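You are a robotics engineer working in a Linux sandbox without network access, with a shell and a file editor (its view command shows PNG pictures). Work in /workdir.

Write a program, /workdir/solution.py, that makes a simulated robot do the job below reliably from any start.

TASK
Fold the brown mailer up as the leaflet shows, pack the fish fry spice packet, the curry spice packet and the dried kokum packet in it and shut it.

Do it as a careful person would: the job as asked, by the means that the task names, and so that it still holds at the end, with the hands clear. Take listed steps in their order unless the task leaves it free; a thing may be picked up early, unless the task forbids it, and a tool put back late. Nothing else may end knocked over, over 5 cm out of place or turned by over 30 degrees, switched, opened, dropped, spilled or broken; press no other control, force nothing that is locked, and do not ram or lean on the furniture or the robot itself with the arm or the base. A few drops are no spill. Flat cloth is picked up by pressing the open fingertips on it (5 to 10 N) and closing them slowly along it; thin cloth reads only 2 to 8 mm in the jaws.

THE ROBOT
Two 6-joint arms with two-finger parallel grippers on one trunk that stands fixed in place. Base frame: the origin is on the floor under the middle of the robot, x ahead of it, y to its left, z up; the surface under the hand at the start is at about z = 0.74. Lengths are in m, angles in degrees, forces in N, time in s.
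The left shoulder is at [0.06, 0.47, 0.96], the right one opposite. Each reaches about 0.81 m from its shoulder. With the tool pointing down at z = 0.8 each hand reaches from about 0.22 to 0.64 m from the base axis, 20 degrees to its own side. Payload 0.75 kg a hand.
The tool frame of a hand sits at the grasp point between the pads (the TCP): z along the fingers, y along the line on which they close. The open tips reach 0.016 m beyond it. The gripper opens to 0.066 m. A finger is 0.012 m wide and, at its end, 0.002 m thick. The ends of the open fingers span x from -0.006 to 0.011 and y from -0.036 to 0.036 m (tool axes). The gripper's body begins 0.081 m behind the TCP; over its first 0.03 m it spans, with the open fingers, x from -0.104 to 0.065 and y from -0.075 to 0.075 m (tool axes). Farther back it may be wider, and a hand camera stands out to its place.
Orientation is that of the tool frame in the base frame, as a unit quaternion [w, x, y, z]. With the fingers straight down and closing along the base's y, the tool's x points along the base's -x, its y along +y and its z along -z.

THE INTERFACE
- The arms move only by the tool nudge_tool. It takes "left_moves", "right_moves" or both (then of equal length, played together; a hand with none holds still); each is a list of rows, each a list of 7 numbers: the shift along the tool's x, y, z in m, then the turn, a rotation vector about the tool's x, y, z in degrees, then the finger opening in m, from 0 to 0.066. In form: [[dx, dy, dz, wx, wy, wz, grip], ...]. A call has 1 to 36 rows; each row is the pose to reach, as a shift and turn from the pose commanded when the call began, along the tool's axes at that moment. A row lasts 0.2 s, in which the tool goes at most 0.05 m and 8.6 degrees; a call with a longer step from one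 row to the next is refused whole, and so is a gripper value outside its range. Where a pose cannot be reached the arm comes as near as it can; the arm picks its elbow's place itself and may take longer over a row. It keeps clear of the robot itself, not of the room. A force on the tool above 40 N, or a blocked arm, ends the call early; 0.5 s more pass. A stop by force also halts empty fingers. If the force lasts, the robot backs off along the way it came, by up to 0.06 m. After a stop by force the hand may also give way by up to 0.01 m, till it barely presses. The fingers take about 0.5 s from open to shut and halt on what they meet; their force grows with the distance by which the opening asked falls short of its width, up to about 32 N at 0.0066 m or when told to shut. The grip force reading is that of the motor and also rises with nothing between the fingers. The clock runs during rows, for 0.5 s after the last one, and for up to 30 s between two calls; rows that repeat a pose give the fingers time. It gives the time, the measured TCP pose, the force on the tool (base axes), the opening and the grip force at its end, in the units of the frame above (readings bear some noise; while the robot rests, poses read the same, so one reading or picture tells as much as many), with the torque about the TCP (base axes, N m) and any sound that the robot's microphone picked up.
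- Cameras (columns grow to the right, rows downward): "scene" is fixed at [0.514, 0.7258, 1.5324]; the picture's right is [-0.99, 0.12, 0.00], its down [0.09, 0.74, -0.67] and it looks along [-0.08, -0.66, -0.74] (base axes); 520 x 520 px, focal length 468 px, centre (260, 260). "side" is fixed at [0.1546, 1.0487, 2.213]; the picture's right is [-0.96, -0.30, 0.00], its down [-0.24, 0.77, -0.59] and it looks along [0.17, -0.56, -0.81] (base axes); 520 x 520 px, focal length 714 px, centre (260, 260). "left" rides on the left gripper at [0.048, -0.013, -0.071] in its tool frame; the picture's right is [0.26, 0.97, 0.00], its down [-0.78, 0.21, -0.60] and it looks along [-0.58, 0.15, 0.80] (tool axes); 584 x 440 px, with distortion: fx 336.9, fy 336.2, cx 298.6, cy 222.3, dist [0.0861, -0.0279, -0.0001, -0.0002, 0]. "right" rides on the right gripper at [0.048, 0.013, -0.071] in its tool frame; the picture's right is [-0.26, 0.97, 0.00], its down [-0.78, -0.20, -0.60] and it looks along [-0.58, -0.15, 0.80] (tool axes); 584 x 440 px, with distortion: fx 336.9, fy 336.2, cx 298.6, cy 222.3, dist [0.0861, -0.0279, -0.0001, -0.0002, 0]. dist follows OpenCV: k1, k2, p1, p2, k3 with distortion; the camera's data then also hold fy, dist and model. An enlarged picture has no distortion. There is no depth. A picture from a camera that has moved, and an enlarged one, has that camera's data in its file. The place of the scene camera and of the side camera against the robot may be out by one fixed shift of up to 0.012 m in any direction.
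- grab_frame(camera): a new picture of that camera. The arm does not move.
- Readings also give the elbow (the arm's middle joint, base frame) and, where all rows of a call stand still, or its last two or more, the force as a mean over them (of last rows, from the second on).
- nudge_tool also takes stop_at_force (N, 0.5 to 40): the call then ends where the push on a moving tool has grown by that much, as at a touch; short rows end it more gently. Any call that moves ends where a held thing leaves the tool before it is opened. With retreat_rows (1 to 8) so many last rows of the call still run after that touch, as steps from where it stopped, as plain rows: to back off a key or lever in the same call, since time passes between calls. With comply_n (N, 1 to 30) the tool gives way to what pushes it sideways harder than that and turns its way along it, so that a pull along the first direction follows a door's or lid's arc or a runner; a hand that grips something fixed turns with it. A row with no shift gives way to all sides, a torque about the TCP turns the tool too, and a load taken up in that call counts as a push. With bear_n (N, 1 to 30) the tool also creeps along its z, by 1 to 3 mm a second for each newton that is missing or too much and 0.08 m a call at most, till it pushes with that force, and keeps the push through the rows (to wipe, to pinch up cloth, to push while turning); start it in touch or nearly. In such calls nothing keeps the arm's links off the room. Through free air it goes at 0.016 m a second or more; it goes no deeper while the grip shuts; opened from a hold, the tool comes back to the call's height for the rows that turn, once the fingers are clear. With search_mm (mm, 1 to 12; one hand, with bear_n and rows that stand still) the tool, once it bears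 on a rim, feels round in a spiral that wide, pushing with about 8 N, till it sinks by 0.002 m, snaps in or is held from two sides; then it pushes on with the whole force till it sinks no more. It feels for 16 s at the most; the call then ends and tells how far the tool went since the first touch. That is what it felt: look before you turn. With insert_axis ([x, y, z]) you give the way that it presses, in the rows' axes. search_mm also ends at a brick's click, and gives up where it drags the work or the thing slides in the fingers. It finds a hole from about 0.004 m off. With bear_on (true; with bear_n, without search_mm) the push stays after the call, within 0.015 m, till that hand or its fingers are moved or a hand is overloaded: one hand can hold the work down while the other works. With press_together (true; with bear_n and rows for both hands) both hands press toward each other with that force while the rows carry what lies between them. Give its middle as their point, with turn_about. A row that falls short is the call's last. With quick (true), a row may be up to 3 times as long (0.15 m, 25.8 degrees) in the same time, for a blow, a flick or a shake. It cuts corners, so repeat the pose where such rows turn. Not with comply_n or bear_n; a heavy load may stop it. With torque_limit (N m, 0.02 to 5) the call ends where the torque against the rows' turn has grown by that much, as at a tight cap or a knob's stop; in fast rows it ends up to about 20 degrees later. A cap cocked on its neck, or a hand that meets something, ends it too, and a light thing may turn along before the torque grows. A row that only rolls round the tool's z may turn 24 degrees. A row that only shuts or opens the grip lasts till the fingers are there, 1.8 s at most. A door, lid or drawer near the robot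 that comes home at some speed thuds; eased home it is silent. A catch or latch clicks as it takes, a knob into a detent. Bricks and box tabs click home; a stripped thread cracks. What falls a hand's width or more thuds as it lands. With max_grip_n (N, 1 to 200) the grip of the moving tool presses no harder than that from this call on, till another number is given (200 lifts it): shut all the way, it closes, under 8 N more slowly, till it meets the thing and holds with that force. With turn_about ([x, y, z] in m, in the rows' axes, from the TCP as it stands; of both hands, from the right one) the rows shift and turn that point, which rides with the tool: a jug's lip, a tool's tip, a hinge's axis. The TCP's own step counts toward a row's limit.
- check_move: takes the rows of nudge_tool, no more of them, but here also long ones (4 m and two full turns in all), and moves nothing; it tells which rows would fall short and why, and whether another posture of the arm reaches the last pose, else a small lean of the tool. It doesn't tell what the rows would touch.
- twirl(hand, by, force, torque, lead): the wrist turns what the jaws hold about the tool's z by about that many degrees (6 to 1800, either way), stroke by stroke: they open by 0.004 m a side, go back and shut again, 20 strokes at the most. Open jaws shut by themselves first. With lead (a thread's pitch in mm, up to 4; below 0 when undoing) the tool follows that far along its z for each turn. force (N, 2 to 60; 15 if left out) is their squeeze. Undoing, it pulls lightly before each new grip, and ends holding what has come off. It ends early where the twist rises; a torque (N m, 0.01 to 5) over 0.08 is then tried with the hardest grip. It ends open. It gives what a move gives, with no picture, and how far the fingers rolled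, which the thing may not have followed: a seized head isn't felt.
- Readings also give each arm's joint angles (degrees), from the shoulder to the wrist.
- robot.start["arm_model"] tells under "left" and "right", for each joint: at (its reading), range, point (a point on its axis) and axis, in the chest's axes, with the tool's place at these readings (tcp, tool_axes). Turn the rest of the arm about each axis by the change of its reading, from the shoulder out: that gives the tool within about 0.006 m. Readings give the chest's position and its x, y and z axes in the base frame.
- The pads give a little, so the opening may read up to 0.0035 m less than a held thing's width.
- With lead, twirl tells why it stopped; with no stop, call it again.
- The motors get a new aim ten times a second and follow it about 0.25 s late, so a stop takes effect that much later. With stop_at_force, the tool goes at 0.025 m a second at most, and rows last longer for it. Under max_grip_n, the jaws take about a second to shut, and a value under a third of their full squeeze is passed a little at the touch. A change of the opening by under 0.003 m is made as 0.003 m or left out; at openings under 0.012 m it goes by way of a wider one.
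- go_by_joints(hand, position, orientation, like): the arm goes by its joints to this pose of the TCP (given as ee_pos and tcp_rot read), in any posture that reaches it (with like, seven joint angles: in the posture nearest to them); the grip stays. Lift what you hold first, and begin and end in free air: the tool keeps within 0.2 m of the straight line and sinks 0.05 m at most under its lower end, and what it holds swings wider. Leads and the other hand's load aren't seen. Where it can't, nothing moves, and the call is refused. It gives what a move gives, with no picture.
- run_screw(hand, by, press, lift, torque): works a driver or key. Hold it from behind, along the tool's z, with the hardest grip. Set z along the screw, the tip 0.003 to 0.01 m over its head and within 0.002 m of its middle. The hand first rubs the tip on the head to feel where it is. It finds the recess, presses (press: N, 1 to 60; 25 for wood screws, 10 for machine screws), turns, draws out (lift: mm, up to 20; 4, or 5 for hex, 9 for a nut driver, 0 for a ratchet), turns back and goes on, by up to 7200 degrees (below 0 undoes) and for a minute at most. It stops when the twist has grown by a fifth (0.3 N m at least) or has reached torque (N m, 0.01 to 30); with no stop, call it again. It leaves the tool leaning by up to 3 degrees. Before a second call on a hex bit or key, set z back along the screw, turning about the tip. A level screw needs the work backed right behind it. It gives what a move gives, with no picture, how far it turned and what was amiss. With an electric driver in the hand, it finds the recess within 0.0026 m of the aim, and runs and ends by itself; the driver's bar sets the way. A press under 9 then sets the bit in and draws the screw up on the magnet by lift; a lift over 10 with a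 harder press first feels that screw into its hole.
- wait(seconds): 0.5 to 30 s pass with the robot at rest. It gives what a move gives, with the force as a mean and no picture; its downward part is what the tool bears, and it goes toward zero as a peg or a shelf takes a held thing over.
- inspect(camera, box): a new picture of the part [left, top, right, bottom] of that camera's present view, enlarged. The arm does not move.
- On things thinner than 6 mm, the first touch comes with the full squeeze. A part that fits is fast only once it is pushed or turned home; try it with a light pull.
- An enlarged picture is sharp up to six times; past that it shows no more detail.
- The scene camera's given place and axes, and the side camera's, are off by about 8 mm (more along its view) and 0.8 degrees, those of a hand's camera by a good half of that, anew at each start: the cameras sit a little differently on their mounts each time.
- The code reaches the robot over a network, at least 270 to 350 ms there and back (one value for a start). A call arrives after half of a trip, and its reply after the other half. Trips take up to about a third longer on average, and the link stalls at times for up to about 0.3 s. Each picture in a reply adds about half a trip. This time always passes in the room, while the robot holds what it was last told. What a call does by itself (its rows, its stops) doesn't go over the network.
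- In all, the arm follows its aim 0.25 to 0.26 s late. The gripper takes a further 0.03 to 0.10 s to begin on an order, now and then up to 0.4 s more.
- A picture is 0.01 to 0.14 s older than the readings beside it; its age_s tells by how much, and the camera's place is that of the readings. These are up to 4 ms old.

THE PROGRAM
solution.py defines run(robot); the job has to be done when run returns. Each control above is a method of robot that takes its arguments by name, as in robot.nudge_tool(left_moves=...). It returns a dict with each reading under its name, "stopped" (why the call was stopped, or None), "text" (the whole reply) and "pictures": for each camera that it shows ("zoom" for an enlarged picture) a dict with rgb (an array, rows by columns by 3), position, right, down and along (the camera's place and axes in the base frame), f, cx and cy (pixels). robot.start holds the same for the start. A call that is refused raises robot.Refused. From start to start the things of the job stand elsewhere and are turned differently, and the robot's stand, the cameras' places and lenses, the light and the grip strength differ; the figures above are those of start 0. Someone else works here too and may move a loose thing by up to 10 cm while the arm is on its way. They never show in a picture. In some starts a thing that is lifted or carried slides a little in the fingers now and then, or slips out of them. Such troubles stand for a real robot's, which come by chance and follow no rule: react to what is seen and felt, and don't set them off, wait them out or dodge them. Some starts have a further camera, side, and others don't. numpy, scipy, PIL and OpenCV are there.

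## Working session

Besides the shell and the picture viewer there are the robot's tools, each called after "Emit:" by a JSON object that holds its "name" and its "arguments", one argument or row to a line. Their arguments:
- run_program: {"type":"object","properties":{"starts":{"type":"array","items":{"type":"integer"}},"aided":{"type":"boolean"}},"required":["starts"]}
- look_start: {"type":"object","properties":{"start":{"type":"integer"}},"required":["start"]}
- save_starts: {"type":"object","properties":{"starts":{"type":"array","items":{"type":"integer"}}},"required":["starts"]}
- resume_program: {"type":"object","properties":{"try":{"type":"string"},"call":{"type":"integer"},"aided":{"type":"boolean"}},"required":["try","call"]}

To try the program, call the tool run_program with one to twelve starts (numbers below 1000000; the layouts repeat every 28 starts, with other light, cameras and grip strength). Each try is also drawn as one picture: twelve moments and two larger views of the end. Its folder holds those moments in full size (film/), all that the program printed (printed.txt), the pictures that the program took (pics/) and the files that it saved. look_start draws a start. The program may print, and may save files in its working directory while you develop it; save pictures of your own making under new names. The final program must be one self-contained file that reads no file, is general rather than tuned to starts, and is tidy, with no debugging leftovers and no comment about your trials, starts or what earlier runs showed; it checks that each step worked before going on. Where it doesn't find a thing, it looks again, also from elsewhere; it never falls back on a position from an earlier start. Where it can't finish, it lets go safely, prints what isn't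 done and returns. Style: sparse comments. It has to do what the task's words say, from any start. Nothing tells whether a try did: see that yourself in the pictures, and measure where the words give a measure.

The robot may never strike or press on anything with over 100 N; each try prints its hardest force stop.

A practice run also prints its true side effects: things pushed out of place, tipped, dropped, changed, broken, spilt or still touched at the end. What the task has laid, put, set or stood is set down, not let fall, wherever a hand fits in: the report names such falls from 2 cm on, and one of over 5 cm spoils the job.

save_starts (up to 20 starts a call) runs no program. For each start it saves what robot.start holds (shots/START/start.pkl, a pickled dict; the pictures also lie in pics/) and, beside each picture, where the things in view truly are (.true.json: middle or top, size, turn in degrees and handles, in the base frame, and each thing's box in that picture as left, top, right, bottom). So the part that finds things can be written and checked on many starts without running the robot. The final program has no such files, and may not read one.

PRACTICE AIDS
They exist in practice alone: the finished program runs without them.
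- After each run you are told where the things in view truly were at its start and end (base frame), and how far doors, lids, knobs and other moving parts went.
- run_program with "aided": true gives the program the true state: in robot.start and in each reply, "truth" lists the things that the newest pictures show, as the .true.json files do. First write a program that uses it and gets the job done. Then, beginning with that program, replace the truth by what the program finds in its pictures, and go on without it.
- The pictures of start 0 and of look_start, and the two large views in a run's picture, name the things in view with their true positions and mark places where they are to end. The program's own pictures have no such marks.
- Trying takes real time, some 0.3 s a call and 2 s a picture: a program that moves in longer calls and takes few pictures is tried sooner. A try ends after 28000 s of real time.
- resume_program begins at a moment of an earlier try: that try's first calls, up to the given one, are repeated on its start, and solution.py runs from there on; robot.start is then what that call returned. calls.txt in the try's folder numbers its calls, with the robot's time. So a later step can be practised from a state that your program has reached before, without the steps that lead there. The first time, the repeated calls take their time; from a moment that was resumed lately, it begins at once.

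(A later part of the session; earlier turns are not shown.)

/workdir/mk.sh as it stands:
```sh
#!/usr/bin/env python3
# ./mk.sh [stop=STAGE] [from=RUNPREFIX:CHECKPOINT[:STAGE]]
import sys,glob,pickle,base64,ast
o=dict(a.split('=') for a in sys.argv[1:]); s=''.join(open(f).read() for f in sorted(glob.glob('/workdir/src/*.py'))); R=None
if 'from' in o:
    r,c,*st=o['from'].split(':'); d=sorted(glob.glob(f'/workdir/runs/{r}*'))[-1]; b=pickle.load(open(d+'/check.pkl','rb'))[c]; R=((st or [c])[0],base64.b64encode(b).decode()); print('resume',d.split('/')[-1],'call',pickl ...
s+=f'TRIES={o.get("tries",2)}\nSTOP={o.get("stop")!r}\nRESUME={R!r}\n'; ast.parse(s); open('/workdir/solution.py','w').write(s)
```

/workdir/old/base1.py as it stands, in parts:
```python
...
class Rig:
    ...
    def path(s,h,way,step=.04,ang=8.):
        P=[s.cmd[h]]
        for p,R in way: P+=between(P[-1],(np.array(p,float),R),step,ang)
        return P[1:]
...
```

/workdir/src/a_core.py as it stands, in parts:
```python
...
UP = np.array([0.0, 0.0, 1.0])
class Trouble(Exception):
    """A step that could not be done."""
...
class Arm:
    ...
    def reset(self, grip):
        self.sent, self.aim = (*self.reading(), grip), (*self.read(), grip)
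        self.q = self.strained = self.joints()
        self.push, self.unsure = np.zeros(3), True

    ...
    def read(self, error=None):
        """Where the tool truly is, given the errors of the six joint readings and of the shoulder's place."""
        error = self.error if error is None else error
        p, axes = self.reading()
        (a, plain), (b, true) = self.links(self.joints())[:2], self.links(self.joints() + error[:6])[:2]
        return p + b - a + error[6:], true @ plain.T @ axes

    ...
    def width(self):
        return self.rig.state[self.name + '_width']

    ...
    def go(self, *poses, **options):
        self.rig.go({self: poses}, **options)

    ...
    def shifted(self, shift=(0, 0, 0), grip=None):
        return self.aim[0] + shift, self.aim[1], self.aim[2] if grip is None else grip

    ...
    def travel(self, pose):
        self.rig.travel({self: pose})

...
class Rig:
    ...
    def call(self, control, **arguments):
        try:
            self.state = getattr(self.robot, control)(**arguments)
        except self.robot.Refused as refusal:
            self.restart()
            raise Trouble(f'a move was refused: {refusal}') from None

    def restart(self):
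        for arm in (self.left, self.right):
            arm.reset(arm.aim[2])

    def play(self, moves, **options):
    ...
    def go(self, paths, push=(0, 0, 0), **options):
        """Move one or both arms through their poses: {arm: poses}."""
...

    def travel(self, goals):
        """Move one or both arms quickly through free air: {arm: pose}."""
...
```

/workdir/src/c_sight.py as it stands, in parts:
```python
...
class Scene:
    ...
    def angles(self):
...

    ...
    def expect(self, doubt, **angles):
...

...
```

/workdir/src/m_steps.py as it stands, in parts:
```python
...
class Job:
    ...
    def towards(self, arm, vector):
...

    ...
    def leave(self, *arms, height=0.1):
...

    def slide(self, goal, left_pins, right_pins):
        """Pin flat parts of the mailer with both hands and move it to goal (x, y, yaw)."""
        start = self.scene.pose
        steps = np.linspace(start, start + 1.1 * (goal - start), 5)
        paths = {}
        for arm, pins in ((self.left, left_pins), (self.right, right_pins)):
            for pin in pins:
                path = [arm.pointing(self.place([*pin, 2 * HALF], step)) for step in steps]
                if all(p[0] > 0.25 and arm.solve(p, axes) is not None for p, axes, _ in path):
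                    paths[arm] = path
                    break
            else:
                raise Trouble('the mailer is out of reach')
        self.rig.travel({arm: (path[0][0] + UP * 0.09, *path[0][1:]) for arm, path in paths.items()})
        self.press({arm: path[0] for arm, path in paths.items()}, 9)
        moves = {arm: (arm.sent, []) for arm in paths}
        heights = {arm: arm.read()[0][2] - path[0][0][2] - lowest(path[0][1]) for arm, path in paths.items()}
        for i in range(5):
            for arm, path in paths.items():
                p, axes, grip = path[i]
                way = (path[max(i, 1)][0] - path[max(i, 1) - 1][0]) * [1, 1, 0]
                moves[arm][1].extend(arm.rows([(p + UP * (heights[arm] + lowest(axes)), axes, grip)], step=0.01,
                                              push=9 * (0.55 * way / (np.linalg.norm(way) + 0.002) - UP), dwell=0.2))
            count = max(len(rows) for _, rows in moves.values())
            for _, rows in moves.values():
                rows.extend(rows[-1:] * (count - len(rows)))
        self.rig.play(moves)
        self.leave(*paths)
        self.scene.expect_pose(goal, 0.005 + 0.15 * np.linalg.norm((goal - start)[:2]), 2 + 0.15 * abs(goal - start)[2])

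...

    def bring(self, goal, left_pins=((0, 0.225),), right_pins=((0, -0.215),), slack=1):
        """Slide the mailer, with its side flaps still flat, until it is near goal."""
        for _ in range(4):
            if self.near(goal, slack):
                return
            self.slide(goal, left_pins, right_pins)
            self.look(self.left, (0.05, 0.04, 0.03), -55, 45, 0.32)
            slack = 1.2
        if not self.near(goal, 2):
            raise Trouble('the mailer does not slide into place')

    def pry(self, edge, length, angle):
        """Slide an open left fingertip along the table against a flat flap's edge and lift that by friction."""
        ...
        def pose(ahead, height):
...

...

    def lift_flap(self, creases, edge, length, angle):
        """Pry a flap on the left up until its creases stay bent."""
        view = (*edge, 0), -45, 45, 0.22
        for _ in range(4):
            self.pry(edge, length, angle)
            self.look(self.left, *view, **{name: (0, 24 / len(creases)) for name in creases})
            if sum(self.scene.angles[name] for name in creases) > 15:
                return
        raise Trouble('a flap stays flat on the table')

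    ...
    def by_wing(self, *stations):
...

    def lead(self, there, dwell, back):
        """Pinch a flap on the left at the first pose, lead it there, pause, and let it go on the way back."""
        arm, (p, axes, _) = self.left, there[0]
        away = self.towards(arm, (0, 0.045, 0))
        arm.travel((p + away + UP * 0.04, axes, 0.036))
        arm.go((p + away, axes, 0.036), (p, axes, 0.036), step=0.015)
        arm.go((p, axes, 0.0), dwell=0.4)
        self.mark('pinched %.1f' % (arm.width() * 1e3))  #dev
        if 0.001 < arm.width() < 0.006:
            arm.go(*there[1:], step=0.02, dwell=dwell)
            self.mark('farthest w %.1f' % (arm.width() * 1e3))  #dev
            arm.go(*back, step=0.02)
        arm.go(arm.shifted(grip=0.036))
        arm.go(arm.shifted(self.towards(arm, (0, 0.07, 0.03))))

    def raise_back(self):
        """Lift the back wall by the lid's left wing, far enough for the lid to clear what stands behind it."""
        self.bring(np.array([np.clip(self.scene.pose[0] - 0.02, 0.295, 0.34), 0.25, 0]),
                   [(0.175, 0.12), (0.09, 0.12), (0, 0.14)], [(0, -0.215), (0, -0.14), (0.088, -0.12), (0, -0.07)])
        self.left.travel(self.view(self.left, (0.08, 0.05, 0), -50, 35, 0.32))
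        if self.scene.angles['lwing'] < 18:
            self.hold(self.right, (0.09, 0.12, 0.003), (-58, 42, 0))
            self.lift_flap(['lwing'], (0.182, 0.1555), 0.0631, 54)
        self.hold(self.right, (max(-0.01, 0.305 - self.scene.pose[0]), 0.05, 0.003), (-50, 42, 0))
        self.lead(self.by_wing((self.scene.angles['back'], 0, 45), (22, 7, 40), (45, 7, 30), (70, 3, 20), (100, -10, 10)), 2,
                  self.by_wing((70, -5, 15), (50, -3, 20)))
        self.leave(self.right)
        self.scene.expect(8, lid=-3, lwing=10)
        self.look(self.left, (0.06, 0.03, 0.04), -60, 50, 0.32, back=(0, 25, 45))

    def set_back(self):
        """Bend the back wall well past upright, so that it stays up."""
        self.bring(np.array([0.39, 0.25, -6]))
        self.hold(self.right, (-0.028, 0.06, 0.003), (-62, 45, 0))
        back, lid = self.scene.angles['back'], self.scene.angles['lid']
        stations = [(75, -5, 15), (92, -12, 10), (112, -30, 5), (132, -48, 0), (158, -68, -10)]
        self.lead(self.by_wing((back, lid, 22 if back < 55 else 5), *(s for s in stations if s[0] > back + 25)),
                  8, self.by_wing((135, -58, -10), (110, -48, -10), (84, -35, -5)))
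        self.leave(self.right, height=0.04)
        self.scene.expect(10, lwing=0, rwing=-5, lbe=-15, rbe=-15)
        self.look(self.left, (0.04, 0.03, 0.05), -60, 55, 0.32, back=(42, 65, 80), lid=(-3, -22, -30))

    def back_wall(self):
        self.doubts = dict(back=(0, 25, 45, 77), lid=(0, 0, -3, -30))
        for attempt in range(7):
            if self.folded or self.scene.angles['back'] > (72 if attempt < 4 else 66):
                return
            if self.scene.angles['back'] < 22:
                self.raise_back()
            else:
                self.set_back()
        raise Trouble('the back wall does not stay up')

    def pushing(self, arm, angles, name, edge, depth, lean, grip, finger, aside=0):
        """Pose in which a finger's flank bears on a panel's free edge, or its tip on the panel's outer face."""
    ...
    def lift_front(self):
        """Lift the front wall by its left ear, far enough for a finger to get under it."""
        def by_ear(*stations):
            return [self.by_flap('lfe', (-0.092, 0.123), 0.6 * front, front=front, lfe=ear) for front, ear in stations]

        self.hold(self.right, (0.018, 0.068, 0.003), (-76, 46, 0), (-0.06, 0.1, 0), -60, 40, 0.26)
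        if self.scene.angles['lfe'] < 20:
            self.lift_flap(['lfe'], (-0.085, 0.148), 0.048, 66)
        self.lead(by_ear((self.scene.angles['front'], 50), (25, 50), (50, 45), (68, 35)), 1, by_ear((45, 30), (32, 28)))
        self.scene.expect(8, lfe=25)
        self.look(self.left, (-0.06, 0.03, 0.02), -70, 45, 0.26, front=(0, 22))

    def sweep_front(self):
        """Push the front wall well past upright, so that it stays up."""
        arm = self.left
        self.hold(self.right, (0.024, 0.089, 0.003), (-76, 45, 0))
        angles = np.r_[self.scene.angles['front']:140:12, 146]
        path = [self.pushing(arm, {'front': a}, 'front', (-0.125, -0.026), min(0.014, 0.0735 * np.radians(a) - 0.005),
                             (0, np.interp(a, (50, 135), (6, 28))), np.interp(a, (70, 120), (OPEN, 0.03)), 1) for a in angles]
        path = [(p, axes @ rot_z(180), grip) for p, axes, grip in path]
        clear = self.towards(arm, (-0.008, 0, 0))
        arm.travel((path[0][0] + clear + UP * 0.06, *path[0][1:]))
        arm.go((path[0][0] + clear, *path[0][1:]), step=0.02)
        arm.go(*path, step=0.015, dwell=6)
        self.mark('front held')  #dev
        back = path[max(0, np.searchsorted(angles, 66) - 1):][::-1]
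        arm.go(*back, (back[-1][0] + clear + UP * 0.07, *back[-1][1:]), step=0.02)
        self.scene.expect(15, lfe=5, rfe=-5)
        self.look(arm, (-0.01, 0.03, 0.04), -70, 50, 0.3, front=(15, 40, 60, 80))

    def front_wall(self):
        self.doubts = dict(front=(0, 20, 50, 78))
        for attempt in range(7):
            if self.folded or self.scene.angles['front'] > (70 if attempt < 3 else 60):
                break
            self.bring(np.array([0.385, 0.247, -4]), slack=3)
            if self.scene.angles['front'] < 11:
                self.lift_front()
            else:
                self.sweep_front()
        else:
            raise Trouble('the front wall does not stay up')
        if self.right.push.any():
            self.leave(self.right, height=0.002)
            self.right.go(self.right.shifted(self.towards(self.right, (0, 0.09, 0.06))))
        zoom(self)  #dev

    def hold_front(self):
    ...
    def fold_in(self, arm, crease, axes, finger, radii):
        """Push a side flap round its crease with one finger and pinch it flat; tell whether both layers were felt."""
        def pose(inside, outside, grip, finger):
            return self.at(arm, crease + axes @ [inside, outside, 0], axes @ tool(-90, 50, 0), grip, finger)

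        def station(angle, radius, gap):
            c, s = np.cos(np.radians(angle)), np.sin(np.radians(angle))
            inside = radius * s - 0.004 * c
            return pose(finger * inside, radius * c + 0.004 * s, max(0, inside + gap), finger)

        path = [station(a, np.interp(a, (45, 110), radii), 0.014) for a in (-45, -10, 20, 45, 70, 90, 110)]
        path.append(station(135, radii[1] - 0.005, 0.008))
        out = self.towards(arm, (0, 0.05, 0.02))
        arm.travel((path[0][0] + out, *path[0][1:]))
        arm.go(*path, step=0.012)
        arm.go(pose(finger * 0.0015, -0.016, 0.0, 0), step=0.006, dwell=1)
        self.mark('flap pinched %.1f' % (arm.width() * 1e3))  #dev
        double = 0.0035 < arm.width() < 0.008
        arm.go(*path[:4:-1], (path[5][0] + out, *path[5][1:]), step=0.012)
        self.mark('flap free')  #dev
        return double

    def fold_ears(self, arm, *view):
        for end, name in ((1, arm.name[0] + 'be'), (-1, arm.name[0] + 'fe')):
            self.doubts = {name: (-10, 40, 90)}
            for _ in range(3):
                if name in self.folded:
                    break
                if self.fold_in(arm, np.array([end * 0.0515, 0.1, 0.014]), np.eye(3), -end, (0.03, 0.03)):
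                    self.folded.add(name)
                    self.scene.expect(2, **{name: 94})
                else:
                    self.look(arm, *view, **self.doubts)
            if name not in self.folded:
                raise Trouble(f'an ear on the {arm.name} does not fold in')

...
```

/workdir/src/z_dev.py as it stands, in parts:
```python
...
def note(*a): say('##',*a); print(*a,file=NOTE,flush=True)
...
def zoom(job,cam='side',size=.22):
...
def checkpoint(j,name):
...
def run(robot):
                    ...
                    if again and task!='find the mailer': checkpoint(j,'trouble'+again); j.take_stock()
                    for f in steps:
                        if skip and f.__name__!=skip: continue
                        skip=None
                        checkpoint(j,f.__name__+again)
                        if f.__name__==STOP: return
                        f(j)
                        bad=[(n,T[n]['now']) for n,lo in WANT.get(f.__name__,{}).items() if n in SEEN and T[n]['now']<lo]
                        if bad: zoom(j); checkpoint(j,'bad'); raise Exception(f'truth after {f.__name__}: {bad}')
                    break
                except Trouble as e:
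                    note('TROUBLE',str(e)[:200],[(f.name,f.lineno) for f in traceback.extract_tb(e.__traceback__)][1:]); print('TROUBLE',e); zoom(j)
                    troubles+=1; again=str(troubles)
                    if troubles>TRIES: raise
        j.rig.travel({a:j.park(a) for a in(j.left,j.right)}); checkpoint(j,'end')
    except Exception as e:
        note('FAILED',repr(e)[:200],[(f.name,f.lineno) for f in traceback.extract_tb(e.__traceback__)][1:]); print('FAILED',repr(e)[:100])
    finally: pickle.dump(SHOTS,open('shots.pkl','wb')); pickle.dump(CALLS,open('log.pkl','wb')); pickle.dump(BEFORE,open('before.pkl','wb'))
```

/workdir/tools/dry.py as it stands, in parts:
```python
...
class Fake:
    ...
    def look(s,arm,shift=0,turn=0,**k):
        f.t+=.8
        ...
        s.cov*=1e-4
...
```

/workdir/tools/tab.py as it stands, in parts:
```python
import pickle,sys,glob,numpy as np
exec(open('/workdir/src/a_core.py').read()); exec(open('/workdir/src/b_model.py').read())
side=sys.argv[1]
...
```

```bash
cd /workdir && sed -i -E "s#step / [0-9.]+ \* raised#step / 4 * raised#; s#(picture.light > np.percentile\(picture.light, 75\) - )[0-9.]+#\10.6#" src/c_sight.py; grep -n "percentile(picture.light" src/c_sight.py; python3 tools/ov.py 067_start25 18 20 30 33; ./nt 067_start25 | sed -E 's/ (lid|tuck|[lr]wing|rbe)=[^ ]*//g' | cut -c1-180 | sed -n '36,90p'
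```

```text
235:    return picture.warm[(mask * picture.free > 0.5) & (picture.light > np.percentile(picture.light, 75) - 0.6)]
111 164 [  0.4117   0.2472 -13.0987] {'front': 63, 'back': 81, 'lid': -34, 'lbe': -23, 'lwing': -8, 'rfe': -3, 'rbe': -21, 'rwing': -8}
122 151 [  0.4195   0.2431 -16.8507] {'front': 68, 'back': 77, 'lid': -33, 'lbe': -22, 'lwing': -8, 'rfe': -4, 'rbe': -20, 'rwing': -5}
183 164 [  0.4235   0.2332 -18.7612] {'front': 90, 'back': 78, 'lid': -35, 'lfe': 103, 'lbe': 97, 'lwing': -15, 'rfe': -9, 'rbe': -19, 'rwing': -6}
211 153 [  0.4265   0.2295 -19.292 ] {'front': 78, 'back': 79, 'lid': -34, 'tuck': -2, 'lfe': 102, 'lbe': 97, 'lout': 44, 'ltop': 13, 'lin': 49, 'lwing': -7, 'rfe': -10, 'rbe': -18, 'rwing': 5}
104 look l 179 -0 5 .9 front=19(18) back=79(78) lfe=30(29) lbe=-23
hold off [. -4. 5.]
108 front held | 408 241 3 -13/2 back=78 front=110 lfe=24 lout=-8 rout=2
111 look l -85/-83/-44/-43/m95/m159/m163/m156 2 6 1.1 front=63(64) back=81(78) lfe=-0(23) lbe=-23
115 look l 173 2 6 1.0 front=63(63) back=80(77) lfe=-1(23) lbe=-24(-19)
hold off [-6. -. 5.]
119 front held | 420 236 -1 -17/0 back=77 front=137 lbe=-19 lfe=-4 rfe=-26
122 look l 67/78/123/126/m77/m82/m122/m123 2 6 .5 front=79(80) back=80(77) lfe=6(7) lbe=-22 rfe=-12(-11)
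125 244s >> hold_front
127 look l 191 0 7 .1 front=81 back=78 lfe=9(7) lbe=-18 rfe=-11(-11)
130 front pinched 2.3 | 419 236 0 -17/0 back=76 front=89 lfe=7 rfe=-11
132 look l 171/m157 1 6 .8 front=89(89) back=77(76) lfe=8(7) lbe=-17 rfe=-10(-11)
132 252s >> left_ears
135 flap pinched 3.1 | 418 234 -1 -17/0 back=90 front=90 lbe=172 lfe=7 rfe=-11
136 flap free | 418 234 -1 -17/0 back=83 front=90 lbe=95 lfe=7 rfe=-11
138 look l 137/142/154 1 7 .6 front=90(90) back=84(83) lfe=8(7) lbe=94(95) rfe=-11(-11)
141 flap pinched 3.6 | 418 234 0 -17/0 back=87 front=90 lbe=172 lfe=7 rfe=-11
142 flap free | 418 234 -1 -17/0 back=83 front=90 lbe=99 lfe=7 rfe=-11
145 flap pinched 3.1 | 420 232 0 -18/0 back=81 front=90 lbe=99 lfe=172 rfe=-11
146 flap free | 420 232 0 -18/0 back=81 front=90 lbe=99 lfe=94 rfe=-11
148 look l 153/160/163 1 6 .2 front=90(90) back=82(81) lfe=94(94) lbe=97 rfe=-11(-11)
151 flap pinched 3.4 | 421 230 0 -19/0 back=80 front=90 lbe=99 lfe=172 rfe=-11
152 flap free | 421 230 0 -19/0 back=80 front=90 lbe=99 lfe=99 rfe=-11
154 look l 151/148/156 1 7 .4 front=90(90) back=82(80) lfe=98(99) lbe=97(99) rfe=-10(-11)
157 flap pinched 3.4 | 423 229 0 -20/0 back=80 front=90 lbe=99 lfe=172 rfe=-11
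158 flap free | 423 229 0 -20/0 back=80 front=90 lbe=99 lfe=101 rfe=-10
160 look l 145/147/153 1 6 .6 front=90(90) back=81(80) lfe=102(101) lbe=97(99) rfe=-10(-10)
TROUBLE an ear on the left does not fold in [('left_ears', 1127), ('fold_ears', 1124)]
161 314s >> trouble1
169 look l 142/137/142 2 6 .4 front=82(80) back=80(78) lfe=101(101) lbe=98(99) rfe=-10?
169 331s >> back_wall1
169 331s >> front_wall1
170 331s >> hold_front1
172 look l 182 1 6 .3 front=81(80) back=79(78) lfe=103(101) lbe=98(99) rfe=-9(-10)
175 front pinched 2.3 | 421 230 0 -18/0 back=77 front=89 lfe=101 rfe=-10
177 look l 155 1 6 .3 front=90(90) back=78(77) lfe=103(101) lbe=97 rfe=-10(-10)
177 342s >> left_ears1
180 flap pinched 3.4 | 422 227 0 -19/0 back=76 front=90 lbe=98 lfe=172 rfe=-10
181 flap free | 422 227 0 -19/0 back=76 front=90 lbe=98 lfe=102 rfe=-10
183 look l 147/152/152 1 6 .2 front=90(90) back=78(76) lfe=37(102)? lbe=97(98) rfe=-10(-10)
186 flap pinched 3.6 | 423 226 0 -20/0 back=76 front=90 lbe=98 lfe=172 rfe=-10
187 flap free | 423 226 0 -20/0 back=76 front=90 lbe=98 lfe=103 rfe=-10
187 366s >> left_side1
189 look l 169 1 6 .5 front=90(90) back=77(76) lfe=97(103) lbe=98 rfe=-10(-10)
194 pried -6.5/-1.4 3.3/-1.5 57.4/66.1 | 423 225 0 -20/0 back=76 front=90 lbe=98 lfe=103 lin=50 lout=10 ltop=14 rfe=-10
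197 look l 84/86/m33/m69 0 5 .8 front=88(90) back=76(76) lfe=100(103) lbe=97 ltop=7? lin=17(22)? rfe=-10(-10)?
TROUBLE a move was cut short [('left_side', 1215), ('roll_over', 1144), ('go', 195), ('go', 282), ('play', 277)]
201 394s >> trouble2
jump left True [1. -. 3.]
jump right True [1. -. 6.]
211 look l 103/102/120/152 1 4 .7 front=78(80) back=79(78) lfe=102(103) lbe=97(99)? lout=44(46) ltop=13(2)? lin=49(60)? rfe=-10?
211 410s >> back_wall2
211 410s >> front_wall2
212 410s >> hold_front2
214 look l 160 1 4 .6 front=80(80) back=79(78) lfe=105(103) lbe=97(99)? lout=44(46) ltop=15(2)? lin=47(60)? rfe=-9(-10)
```

View /workdir/view/m1.png

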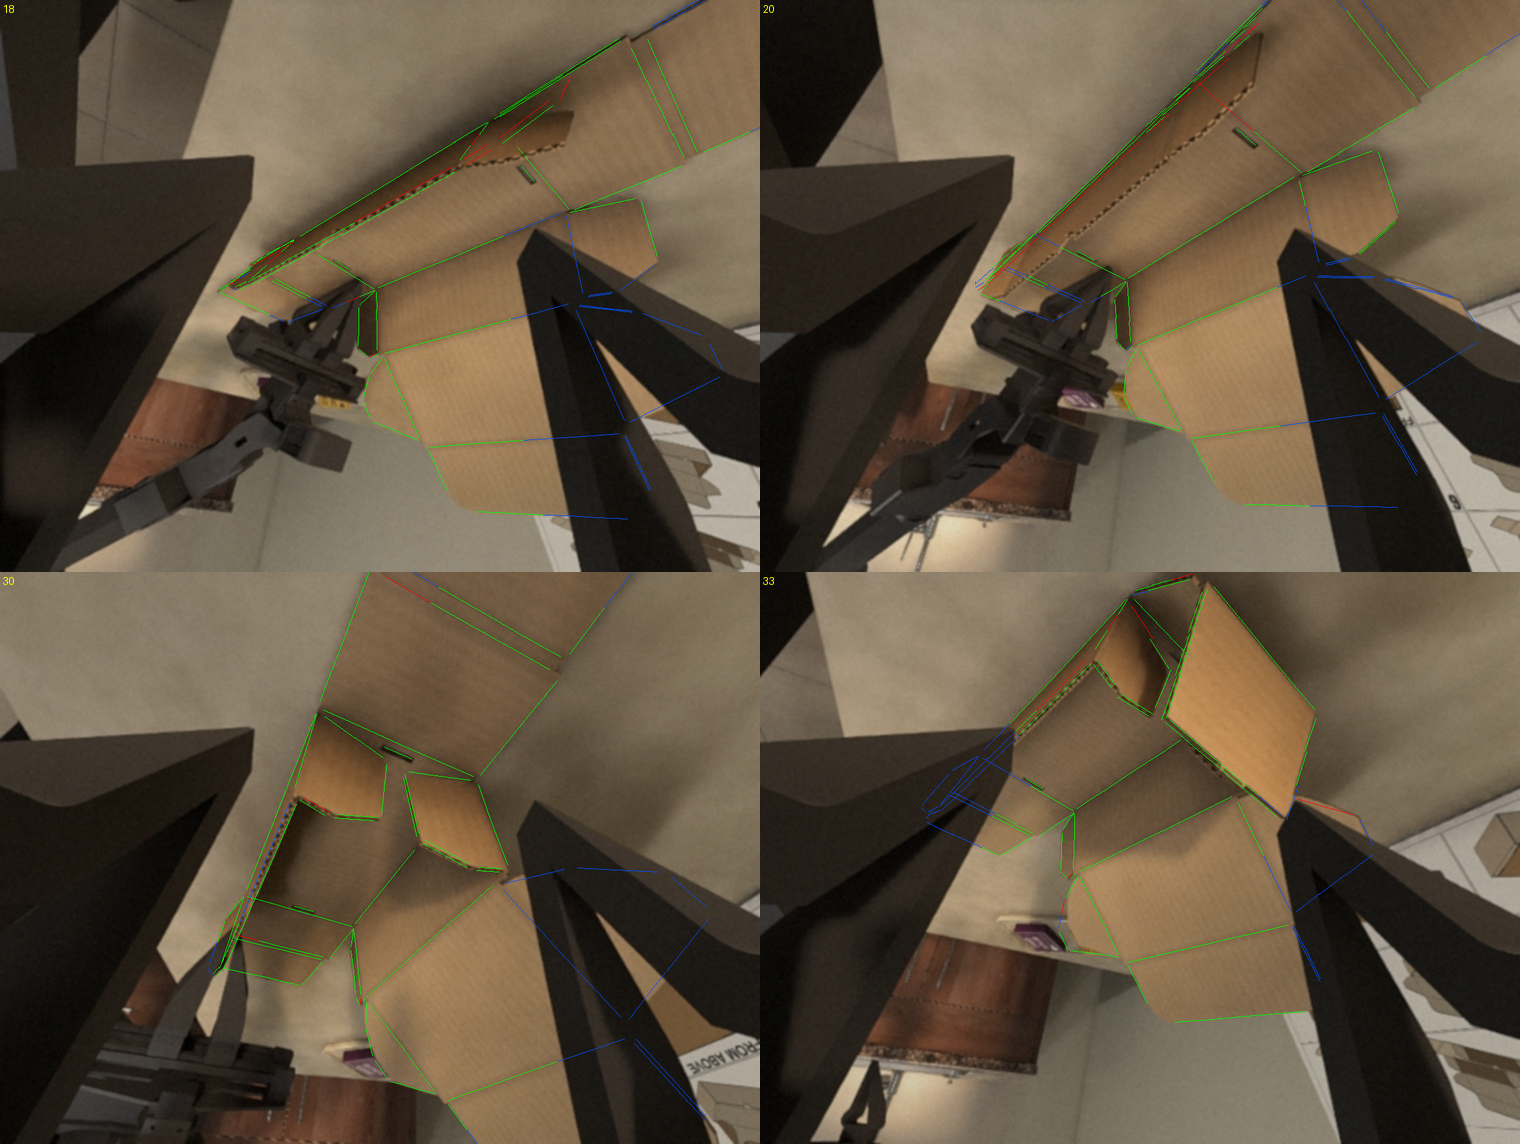

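```bash
cd /workdir && cat > tools/rep.py <<'E'
def rep(f,*pairs):
    p='/workdir/src/'+f; s=open(p).read()
    for a,b in zip(pairs[::2],pairs[1::2]):
        assert s.count(a)==1,(s.count(a),a)
        s=s.replace(a,b)
    open(p,'w').write(s)
E
python3 - <<'E'
exec(open('/workdir/tools/rep.py').read())
rep('a_core.py',
"""            else:
                self.restart()
                raise Trouble('a move was cut short')
""","""            else:
                self.restart(*moves)
                raise Trouble('a move was cut short')
""",
"""            self.restart()
            raise Trouble(f'a move was refused: {refusal}') from None

    def restart(self):
        for arm in (self.left, self.right):
            arm.reset(arm.aim[2])
""","""            self.restart(self.left, self.right)
            raise Trouble(f'a move was refused: {refusal}') from None

    def restart(self, *stopped):
        \"\"\"A stop leaves both arms slack: go on from their readings, and let the other hand press again.\"\"\"
        pressing = {arm: (arm.aim, arm.push) for arm in (self.left, self.right) if arm not in stopped and arm.push.any()}
        for arm in (self.left, self.right):
            arm.reset(arm.aim[2])
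        for arm, (aim, push) in pressing.items():
            arm.go(aim, push=push)
""")
rep('m_steps.py',
"def bring(self, goal, left_pins=((0, 0.225),), right_pins=((0, -0.215),), slack=1):",
"def bring(self, goal, slack=1, pins=((0, 0.225), (0.035, 0.215), (0, 0.17), (-0.02, 0.13))):",
"            self.slide(goal, left_pins, right_pins)\n","            self.slide(goal, pins)\n",
"def slide(self, goal, left_pins, right_pins):","def slide(self, goal, left_pins):",
"""        for arm, pins in ((self.left, left_pins), (self.right, right_pins)):
""","""        for arm, pins in ((self.left, left_pins), (self.right, ((0, -0.215), (0, -0.14), (0.088, -0.12), (0, -0.07)))):
""",
"""        self.bring(np.array([np.clip(self.scene.pose[0] - 0.02, 0.295, 0.34), 0.25, 0]),
                   [(0.175, 0.12), (0.09, 0.12), (0, 0.14)], [(0, -0.215), (0, -0.14), (0.088, -0.12), (0, -0.07)])
""","""        self.bring(np.array([np.clip(self.scene.pose[0] - 0.02, 0.295, 0.34), 0.25, 0]), 1,
                   [(0.175, 0.12), (0.09, 0.12), (0, 0.14)])
""",
"""        view = (*edge, 0), -45, 45, 0.22
        for _ in range(4):
            self.pry(edge, length, angle)
            self.look(self.left, *view, **{name: (0, 24 / len(creases)) for name in creases})
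""","""        for _ in range(4):
            self.pry(edge, length, angle)
            self.look(self.left, (*edge, 0), heading, 33, 0.23, **{name: np.array([0, 38, 24]) / len(creases) for name in creases})
""",
"def lift_flap(self, creases, edge, length, angle):","def lift_flap(self, creases, edge, length, angle, heading=-45):",
"self.lift_flap(['lfe'], (-0.085, 0.148), 0.048, 66)","self.lift_flap(['lfe'], (-0.085, 0.148), 0.048, 66, -85)",
"""    def lead(self, there, dwell, back):
        \"\"\"Pinch a flap on the left at the first pose, lead it there, pause, and let it go on the way back.\"\"\"
        arm, (p, axes, _) = self.left, there[0]
        away = self.towards(arm, (0, 0.045, 0))
        arm.travel((p + away + UP * 0.04, axes, 0.036))
        arm.go((p + away, axes, 0.036), (p, axes, 0.036), step=0.015)
""","""    def lead(self, there, dwell, back, rise=0.0):
        \"\"\"Pinch a flap on the left at the first pose, lead it there slowly, pause, and let it go on the way back.\"\"\"
        arm, (p, axes, _) = self.left, there[0]
        away = self.towards(arm, (0, 0.045, rise))
        arm.travel((p + away + UP * 0.04, axes, 0.036))
        arm.go((p + away, axes, 0.036), (p, axes, 0.036), step=0.015)
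""",
"""            arm.go(*there[1:], step=0.02, dwell=dwell)
""","""            arm.go(*there[1:], step=0.006, dwell=dwell)
""",
"""                  self.by_wing((70, -5, 15), (50, -3, 20)))""","""                  self.by_wing((70, -5, 15), (50, -3, 20)), 0.012)""",
"""1, by_ear((45, 30), (32, 28)))""","""1, by_ear((45, 30), (32, 28)), 0.012)""",
"""                  8, self.by_wing((135""","""                  6, self.by_wing((135""",
"""self.look(self.left, (-0.06, 0.03, 0.02), -70, 45, 0.26, front=(0, 22))""","""self.look(self.left, (-0.06, 0.03, 0.02), -85, 45, 0.26, front=(0, 22))""",
"""        path = [self.pushing(arm, {'front': a}, 'front', (-0.125, -0.026), min(0.014, 0.0735 * np.radians(a) - 0.005),
""","""        path = [self.pushing(arm, {'front': a}, 'front', (-0.125, -0.026), np.interp(a, (4, 12, 55, 125), (0, 0.01, 0.01, 0.023)),
""",
"""        arm.go(*path, step=0.015, dwell=6)
        self.mark('front held')  #dev
""","""        self.right.go(self.right.aim, push=self.towards(arm, (-4, 0, -18)))
        arm.go(*path, step=0.003, dwell=5)
        self.mark('front held')  #dev
        self.right.go(self.right.aim, push=-UP * 18)
""",
"""self.look(arm, (-0.01, 0.03, 0.04), -70, 50, 0.3, front=(15, 40, 60, 80))""","""self.look(arm, (-0.02, 0.03, 0.04), -100, 45, 0.3, front=(15, 40, 60, 80))""",
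"""        for attempt in range(7):
            if self.folded or self.scene.angles['front'] > (70 if attempt < 3 else 60):
                break
            self.bring(np.array([0.385, 0.247, -4]), slack=3)
            if self.scene.angles['front'] < 11:
                self.lift_front()
            else:
                self.sweep_front()
""","""        sweeps = 0
        for _ in range(7):
            if self.folded:
                break
            self.bring(np.array([0.385, 0.247, -4]), 3)
            if self.scene.angles['front'] > (70 if sweeps < 2 else 58):
                break
            if self.scene.angles['front'] < 11:
                self.lift_front()
            else:
                self.sweep_front()
                sweeps += 1
""",
"""        double = 0.0035 < arm.width() < 0.008
""","""        double = 0.0028 < arm.width() < 0.008
""",
"""                if self.fold_in(arm, np.array([end * 0.0515, 0.1, 0.014]), np.eye(3), -end, (0.03, 0.03)):
                    self.folded.add(name)
                    self.scene.expect(2, **{name: 94})
                else:
                    self.look(arm, *view, **self.doubts)
""","""                if self.fold_in(arm, np.array([end * 0.0515, 0.1, 0.014]), np.eye(3), -end, (0.03, 0.03)):
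                    self.scene.expect(2, **{name: 94})
                else:
                    self.look(arm, *view, **self.doubts)
                if self.scene.angles[name] > 86:
                    self.folded.add(name)
""",
"""        for arm in (self.left, self.right):
            p, axes = arm.read()
            grip = min""","""        for arm in sorted((self.left, self.right), key=lambda arm: arm.push.any()):
            p, axes = arm.read()
            grip = min""")
rep('z_dev.py',
"""                        if bad: zoom(j); checkpoint(j,'bad'); raise Exception(f'truth after {f.__name__}: {bad}')
""","""                        if bad: note('BAD',bad); zoom(j)
                        if j.rig.state['clock']>1500: raise Exception('too long')
""")
E
sed -n '/def slide/,/def near/p' src/m_steps.py | head -20; cat tools/dry.py
```

```text
    def slide(self, goal, left_pins):
        """Pin flat parts of the mailer with both hands and move it to goal (x, y, yaw)."""
        start = self.scene.pose
        steps = np.linspace(start, start + 1.1 * (goal - start), 5)
        paths = {}
        for arm, pins in ((self.left, left_pins), (self.right, ((0, -0.215), (0, -0.14), (0.088, -0.12), (0, -0.07)))):
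            for pin in pins:
                path = [arm.pointing(self.place([*pin, 2 * HALF], step)) for step in steps]
                if all(p[0] > 0.25 and arm.solve(p, axes) is not None for p, axes, _ in path):
                    paths[arm] = path
                    break
            else:
                raise Trouble('the mailer is out of reach')
        self.rig.travel({arm: (path[0][0] + UP * 0.09, *path[0][1:]) for arm, path in paths.items()})
        self.press({arm: path[0] for arm, path in paths.items()}, 9)
        moves = {arm: (arm.sent, []) for arm in paths}
        heights = {arm: arm.read()[0][2] - path[0][0][2] - lowest(path[0][1]) for arm, path in paths.items()}
        for i in range(5):
            for arm, path in paths.items():
                p, axes, grip = path[i]
import sys,pickle,json,glob,os,numpy as np
sys.path.insert(0,'/workdir/tools')
from b import *
class Fake:
    class Refused(Exception): pass
    def __init__(s,n):
        s.start=pickle.load(open(f'/workdir/shots/{n}/start.pkl','rb'))
        s.T={t['name']:t for f in glob.glob(f'/workdir/shots/{n}/pics/*.true.json') for t in json.load(open(f))['things']}
        s.c={h:(np.array(s.start[h+'_ee_pos']),quatR(s.start[h+'_tcp_rot'])) for h in SIDE}; s.w={h:.066 for h in SIDE}; s.n=0; s.t=0; s.job=None
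    def rep(s):
        r=dict(s.start); s.n+=1; r['stopped']=None; r['clock']=s.t; r['heard']='click'
        for h in SIDE:
            a=getattr(s.job,h); p,R,w=a.aim; x,y,z,k=Rot.from_matrix(R).as_quat()
            r[h+'_ee_pos']=list(p); r[h+'_tcp_rot']=[k,x,y,z]; r[h+'_width']=max(w,.055 if getattr(s,'packing',0) else .0055); r[h+'_joint angles']=list(np.insert(a.q,2,0))
        return r
    def nudge_tool(s,left_moves=None,right_moves=None,**k):
        m=left_moves or right_moves; s.t+=len(m)*.2+.85; assert len(m)<=36
        return s.rep()
    def go_by_joints(s,hand,**k):
        s.t+=2; a=getattr(s.job,hand); a.aim=(*a.links(a.q)[:2],a.aim[2]); return s.rep()
    def wait(s,seconds): s.t+=seconds; return s.rep()
    def grab_frame(s,camera): s.t+=.5; return {'pictures':{camera:s.start['pictures'][camera]}}
    def inspect(s,camera,box): return s.grab_frame(camera)
def dry(n,hook=None):
    os.makedirs('/tmp/dry',exist_ok=True); os.chdir('/tmp/dry'); f=Fake(n); G={}
    exec(compile(open('/workdir/solution.py').read(),'solution.py','exec'),G); G['RESUME']=None; G['TRIES']=0
    init=G['Job'].__init__
    def i2(s,r): init(s,r); f.job=s
    G['Job'].__init__=i2
    def look(s,arm,shift=0,turn=0,**k):
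        f.t+=.8
        if not hasattr(f,'found'): f.found=1; m=f.T['brown mailer']; s.expect_pose((*m['centre'][:2],(m['yaw']+180)%180-90))
        s.cov*=1e-4
        for a,v in k.items():
            if a in s.CREASES: s.expect(1,**{a:v[-1]})
        return True
    def packet(s,name,height):
        f.packing=len(f.job.packed)<2 or height<.76
        if height>.7525 or abs(height-.751)<1e-4: return np.array([*f.job.place((0,0,.02)),90]),1
        t=[v for a,v in f.T.items() if a.startswith(name)][0]; return np.array([*t['centre'],t['yaw']]),1
    G['Scene'].packet=packet; G['Scene'].snap=lambda s,a:None; G['WANT']={}
    pull=G['Job'].pull
    def pull2(s,spot):
        pull(s,spot); t=min((v for a,v in f.T.items() if 'packet' in a),key=lambda v:np.linalg.norm(v['centre']-spot[:3])); t['centre']=[*s.right.aim[0][:2],.752]
    G['Job'].pull=pull2
    G['Scene'].look=look; G['print']=lambda *a,**k:print(*a,**k) if 'file' in k else None
    import model; from scipy.spatial import cKDTree
    W={}; play=G['Rig'].play
    def body(a,pose,h=.012):
        p,R,w=pose; C=model.cloud(w,a.name,h)[0]; X=p+C@R.T; q=ik(a.name,p,R)
        if q is None: return X,X
        e,wr=fk(a.name,q)[2:]; return X,np.linspace(e,wr,12)
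    def play2(rig,moves,**k):
        st=[l for l in open('notes.txt') if '>>' in l][-1].split()[-1]; ln=[x.lineno for x in __import__('traceback').extract_stack() if x.name==st]
        for a,(s0,rows) in moves.items():
            o=rig.left if a is rig.right else rig.right
            for i in list(range(0,len(rows),2))+[len(rows)-1]:
                X,F=body(a,rows[i]); Y,H=body(o,moves[o][1][min(i,len(moves[o][1])-1)] if o in moves else o.aim)
                d={'platform':np.maximum(X[:,0]-.175,X[:,2]-.83).min()-.005,'hands':min(cKDTree(Y).query(X)[0].min(),cKDTree(H).query(X)[0].min()-.03,cKDTree(Y).query(F)[0].min()-.03)-.012}
                for n,v in d.items():
                    if v<0: key=(st,*ln,a.name[0],n); W[key]=min(W.get(key,0),round(v*1e3))
        play(rig,moves,**k)
    if len(sys.argv)<4: G['Rig'].play=play2
    if hook: hook(G,f)
    G['run'](f); t=open('notes.txt').read()
    L=[l.strip() for l in open('log.txt') if l.startswith('LEAN')]
    return f,(t[t.find('FAILED'):].strip() if 'FAILED' in t else '')+(f' {len(L)}x '+max(L,key=lambda l:float(l.split()[2])) if L else '')+(f' {W}' if W else '')
if __name__=='__main__':
    K=set()
    for n in (range(28) if sys.argv[1]=='all' else map(int,sys.argv[1:])):
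        f,e=dry(n)
        k=e[e.find("[('"):][:60] if 'FAILED' in e else e[4:16]
        if e and k not in K or sys.argv[1]!='all' or n==0: K.add(k); print(n,f.n,'calls %.0f s'%f.t,e)
```

```bash
cd /workdir && python3 - <<'E'
exec(open('/workdir/tools/rep.py').read())
rep('m_steps.py',
"np.interp(a, (4, 12, 55, 125), (0, 0.01, 0.01, 0.023))","np.interp(a, (4, 15, 50, 100, 146), (0, 0.013, 0.013, 0.026, 0.018))",
"""        if self.right.push.any():
            self.leave(self.right, height=0.002)
            self.right.go(self.right.shifted(self.towards(self.right, (0, 0.09, 0.06))))
        zoom(self)  #dev
""","""        self.step_aside()
        zoom(self)  #dev
""",
"""    def slide(self, goal, left_pins):
""","""    def step_aside(self):
        if self.right.push.any():
            self.leave(self.right, height=0.002)
            self.right.go(self.right.shifted(self.towards(self.right, (0, 0.09, 0.06))))

    def slide(self, goal, left_pins):
""",
"""        self.rig.travel({arm: (path[0][0] + UP * 0.09, *path[0][1:]) for arm, path in paths.items()})
""","""        self.step_aside()
        self.rig.travel({arm: (path[0][0] + UP * 0.09, *path[0][1:]) for arm, path in paths.items()})
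""")
E
./mk.sh tries=3 && time python3 tools/dry.py all
```

```text
0 248 calls 554 s  17x LEAN right 5.5 -31.0 [0.4  0.18 0.75] {('front_wall', 1081, 'l', 'hands'): -3}
real	1m34.221s
user	1m32.751s
sys	0m0.971s
```

```bash
cd /workdir && sed -n 1081p solution.py
```

```text
                self.sweep_front()
```

Emit:
{"name": "run_program", "arguments": {
  "starts": [0,2,4,7,11,13,16,18,21,25],
  "aided": true
}}

```text
start 0: the program ran to its end; ended at 670 s after 342 calls; force stops 1, the hardest at 40 N; side effects: none; picture: runs/068_start0/film.png
truly, at the start (base frame, m): brown mailer middle [0.381, 0.212, 0.741], turned -76.0 degrees; fish fry spice packet middle [0.361, -0.252, 0.752], turned -93.0 degrees; brown mailer inside top [0.385, 0.213, 0.743], turned -76.0 degrees; curry spice packet middle [0.455, -0.262, 0.752], turned -100.0 degrees; dried kokum packet middle [0.55, -0.271, 0.752], turned -94.0 degrees; brown mailer right front ear middle [0.327, 0.072, 0.741], turned to -0.0 degrees (shut 90.0, open 0.0); brown mailer right outer wall middle [0.416, 0.076, 0.741], turned to -0.0 degrees (shut 90.0, open 0.0); brown mailer front wall middle [0.296, 0.19, 0.741], turned to -0.0 degrees (shut 90.0, open 0.0); brown mailer right wall top middle [0.425, 0.038, 0.741], turned to 0.0 degrees (shut 90.0, open 0.0); brown mailer right inner wall middle [0.435, 0.0, 0.741], turned to 0.0 degrees (shut 90.0, open 0.0); brown mailer right back ear middle [0.495, 0.114, 0.741], turned to 0.0 degrees (shut 90.0, open 0.0); brown mailer back wall middle [0.466, 0.234, 0.741], turned to -0.0 degrees (shut 90.0, open 0.0); brown mailer left front ear middle [0.267, 0.309, 0.741], turned to -0.0 degrees (shut 90.0, open 0.0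); brown mailer left outer wall middle [0.346, 0.347, 0.741], turned to -0.0 degrees (shut 90.0, open 0.0); brown mailer right lid wing middle [0.578, 0.14, 0.741], turned to 0.0 degrees (shut 90.0, open 0.0); brown mailer lid middle [0.55, 0.255, 0.741], turned to -0.0 degrees (shut 90.0, open 0.0)
truly, at the end (base frame, m): brown mailer middle [0.331, 0.123, 0.741], turned -92.0 degrees; brown mailer inside top [0.335, 0.123, 0.743], turned -92.0 degrees; curry spice packet middle [0.331, 0.116, 0.767], turned -91.0 degrees; dried kokum packet middle [0.331, 0.117, 0.783], turned -92.0 degrees; brown mailer left wall top middle [0.336, 0.223, 0.814], turned to 93.0 degrees (shut 90.0, open 0.0); brown mailer left front ear middle [0.307, 0.224, 0.777], turned to 89.5 degrees (shut 90.0, open 0.0); brown mailer left outer wall middle [0.336, 0.226, 0.778], turned to 89.6 degrees (shut 90.0, open 0.0); brown mailer left lid wing middle [0.338, 0.213, 0.786], turned to 93.1 degrees (shut 90.0, open 0.0); brown mailer left inner wall middle [0.336, 0.219, 0.779], turned to 86.4 degrees (shut 90.0, open 0.0); brown mailer left back ear middle [0.364, 0.222, 0.776], turned to 89.5 degrees (shut 90.0, open 0.0); narrow parcel tray middle [0.455, -0.262, 0.745], turned -96.0 degrees; brown mailer right wall top middle [0.327, 0.023, 0.814], turned to 93.2 degrees (shut 90.0, open 0.0); brown mailer lid middle [0.332, 0.123, 0.812], turned to 91.5 degrees (shut 90.0, open 0.0); brown mailer right outer wall middle [0.327, 0.019, 0.778], turned to 89.6 degrees (shut 90.0, open 0.0); brown mailer right front ear middle [0.298, 0.024, 0.777], turned to 89.5 degrees (shut 90.0, open 0.0); brown mailer right inner wall middle [0.327, 0.026, 0.779], turned to 86.2 degrees (shut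 90.0, open 0.0)
truly, parts that move: brown mailer right front ear turns from 90 (shut) to 0 (open) degrees: -0 at the start, -10.1 to 172 on the way, 89.5 at the end; brown mailer right outer wall turns from 90 (shut) to 0 (open) degrees: -0 at the start, -0 to 90.3 on the way, 89.6 at the end; brown mailer front wall turns from 90 (shut) to 0 (open) degrees: -0 at the start, -0 to 138 on the way, 89.3 at the end; brown mailer right wall top turns from 90 (shut) to 0 (open) degrees: 0 at the start, -0.2 to 99 on the way, 93.2 at the end; brown mailer right inner wall turns from 90 (shut) to 0 (open) degrees: 0 at the start, 0 to 110.6 on the way, 86.2 at the end; brown mailer right back ear turns from 90 (shut) to 0 (open) degrees: 0 at the start, -30.5 to 172 on the way, 89.5 at the end; brown mailer back wall turns from 90 (shut) to 0 (open) degrees: -0 at the start, -0 to 147.9 on the way, 91 at the end; brown mailer left front ear turns from 90 (shut) to 0 (open) degrees: -0 at the start, -7 to 172 on the way, 89.5 at the end
TROUBLE a move was cut short

start 2: the program ran to its end; ended at 499 s after 261 calls; force stops 3, the hardest at 55 N; side effects: spice mailer front is still touched; spice mailer left inner is still touched; picture: runs/068_start2/film.png
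truly, at the start (base frame, m): brown mailer middle [0.364, 0.18, 0.741], turned -88.0 degrees; fish fry spice packet middle [0.482, -0.341, 0.752], turned 43.0 degrees; brown mailer inside top [0.368, 0.18, 0.743], turned -88.0 degrees; curry spice packet middle [0.42, -0.269, 0.752], turned 36.0 degrees; dried kokum packet middle [0.359, -0.197, 0.752], turned 42.0 degrees; narrow parcel tray middle [0.42, -0.269, 0.745], turned 40.0 degrees; brown mailer right outer wall middle [0.368, 0.04, 0.741], turned to -0.0 degrees (shut 90.0, open 0.0); brown mailer right front ear middle [0.281, 0.055, 0.741], turned to -0.0 degrees (shut 90.0, open 0.0); brown mailer right wall top middle [0.37, 0.001, 0.741], turned to 0.0 degrees (shut 90.0, open 0.0); brown mailer right back ear middle [0.454, 0.06, 0.741], turned to 0.0 degrees (shut 90.0, open 0.0); brown mailer right inner wall middle [0.371, -0.038, 0.741], turned to 0.0 degrees (shut 90.0, open 0.0); brown mailer front wall middle [0.277, 0.178, 0.741], turned to -0.0 degrees (shut 90.0, open 0.0); brown mailer back wall middle [0.452, 0.183, 0.741], turned to -0.0 degrees (shut 90.0, open 0.0); brown mailer right lid wing middle [0.541, 0.067, 0.741], turned to 0.0 degrees (shut 90.0, open 0.0); brown mailer lid middle [0.539, 0.186, 0.741], turned to -0.0 degrees (shut 90.0, open 0.0); brown mailer left front ear middle [0.274, 0.3, 0.741], turned to -0.0 degrees (shut 90.0, open 0.0)
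truly, at the end (base frame, m): brown mailer middle [0.394, 0.239, 0.742], turned -95.0 degrees; fish fry spice packet middle [0.482, -0.341, 0.752], turned 43.0 degrees; brown mailer inside top [0.398, 0.238, 0.743], turned -95.0 degrees; curry spice packet middle [0.42, -0.269, 0.752], turned 36.0 degrees; dried kokum packet middle [0.359, -0.197, 0.752], turned 42.0 degrees; brown mailer left wall top middle [0.404, 0.343, 0.817], turned to 40.2 degrees (shut 90.0, open 0.0); brown mailer left inner wall middle [0.401, 0.316, 0.794], turned to 98.8 degrees (shut 90.0, open 0.0); brown mailer left outer wall middle [0.404, 0.343, 0.778], turned to 87.5 degrees (shut 90.0, open 0.0); brown mailer left front ear middle [0.374, 0.341, 0.777], turned to 89.5 degrees (shut 90.0, open 0.0); brown mailer right front ear middle [0.331, 0.121, 0.776], turned to -0.6 degrees (shut 90.0, open 0.0); brown mailer left back ear middle [0.439, 0.336, 0.78], turned to 88.8 degrees (shut 90.0, open 0.0); brown mailer front wall middle [0.342, 0.244, 0.778], turned to 88.6 degrees (shut 90.0, open 0.0); brown mailer right outer wall middle [0.382, 0.099, 0.742], turned to 0.4 degrees (shut 90.0, open 0.0); brown mailer left lid wing middle [0.506, 0.348, 0.847], turned to -3.0 degrees (shut 90.0, open 0.0); brown mailer right back ear middle [0.447, 0.111, 0.775], turned to -14.0 degrees (shut 90.0, open 0.0); brown mailer back wall middle [0.453, 0.233, 0.777], turned to 78.2 degrees (shut 90.0, open 0.0)
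truly, parts that move: brown mailer right outer wall turns from 90 (shut) to 0 (open) degrees: -0 at the start, -0 to 2.2 on the way, 0.4 at the end; brown mailer right front ear turns from 90 (shut) to 0 (open) degrees: -0 at the start, -7.9 to 0.4 on the way, -0.6 at the end; brown mailer right wall top turns from 90 (shut) to 0 (open) degrees: 0 at the start, -0.2 to 1.1 on the way, 0.6 at the end; brown mailer right back ear turns from 90 (shut) to 0 (open) degrees: 0 at the start, -31.2 to 0.1 on the way, -14 at the end; brown mailer right inner wall turns from 90 (shut) to 0 (open) degrees: 0 at the start, 0 to 0.2 on the way, -0 at the end; brown mailer front wall turns from 90 (shut) to 0 (open) degrees: -0 at the start, -0 to 138.9 on the way, 88.6 at the end; brown mailer back wall turns from 90 (shut) to 0 (open) degrees: -0 at the start, -0 to 148.1 on the way, 78.2 at the end; brown mailer right lid wing turns from 90 (shut) to 0 (open) degrees: 0 at the start, -15.6 to 0.1 on the way, -4.2 at the end
TROUBLE a move was cut short
TROUBLE a move was cut short
TROUBLE a move was cut short
TROUBLE the left side wall does not latch
FAILED Trouble('the left side wall does not latch')

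start 4: the program ran to its end; ended at 423 s after 228 calls; force stops 4, the hardest at 57 N; side effects: spice mailer front is still touched; spice mailer left side is still touched; spice mailer left inner is still touched; picture: runs/068_start4/film.png
truly, at the start (base frame, m): brown mailer middle [0.293, 0.215, 0.741], turned -60.0 degrees; fish fry spice packet middle [0.44, -0.294, 0.752], turned 39.0 degrees; brown mailer inside top [0.296, 0.217, 0.743], turned -60.0 degrees; curry spice packet middle [0.384, -0.217, 0.752], turned 32.0 degrees; dried kokum packet middle [0.328, -0.141, 0.752], turned 38.0 degrees; brown mailer right outer wall middle [0.362, 0.094, 0.741], turned to -0.0 degrees (shut 90.0, open 0.0); brown mailer right front ear middle [0.279, 0.066, 0.741], turned to -0.0 degrees (shut 90.0, open 0.0); brown mailer right wall top middle [0.382, 0.059, 0.741], turned to 0.0 degrees (shut 90.0, open 0.0); brown mailer right back ear middle [0.429, 0.152, 0.741], turned to 0.0 degrees (shut 90.0, open 0.0); brown mailer front wall middle [0.217, 0.172, 0.741], turned to -0.0 degrees (shut 90.0, open 0.0); brown mailer right inner wall middle [0.402, 0.026, 0.741], turned to 0.0 degrees (shut 90.0, open 0.0); narrow parcel tray middle [0.384, -0.217, 0.745], turned 36.0 degrees; brown mailer back wall middle [0.369, 0.259, 0.741], turned to -0.0 degrees (shut 90.0, open 0.0); brown mailer right lid wing middle [0.502, 0.199, 0.741], turned to 0.0 degrees (shut 90.0, open 0.0); brown mailer lid middle [0.444, 0.302, 0.741], turned to -0.0 degrees (shut 90.0, open 0.0); brown mailer left front ear middle [0.156, 0.279, 0.741], turned to -0.0 degrees (shut 90.0, open 0.0)
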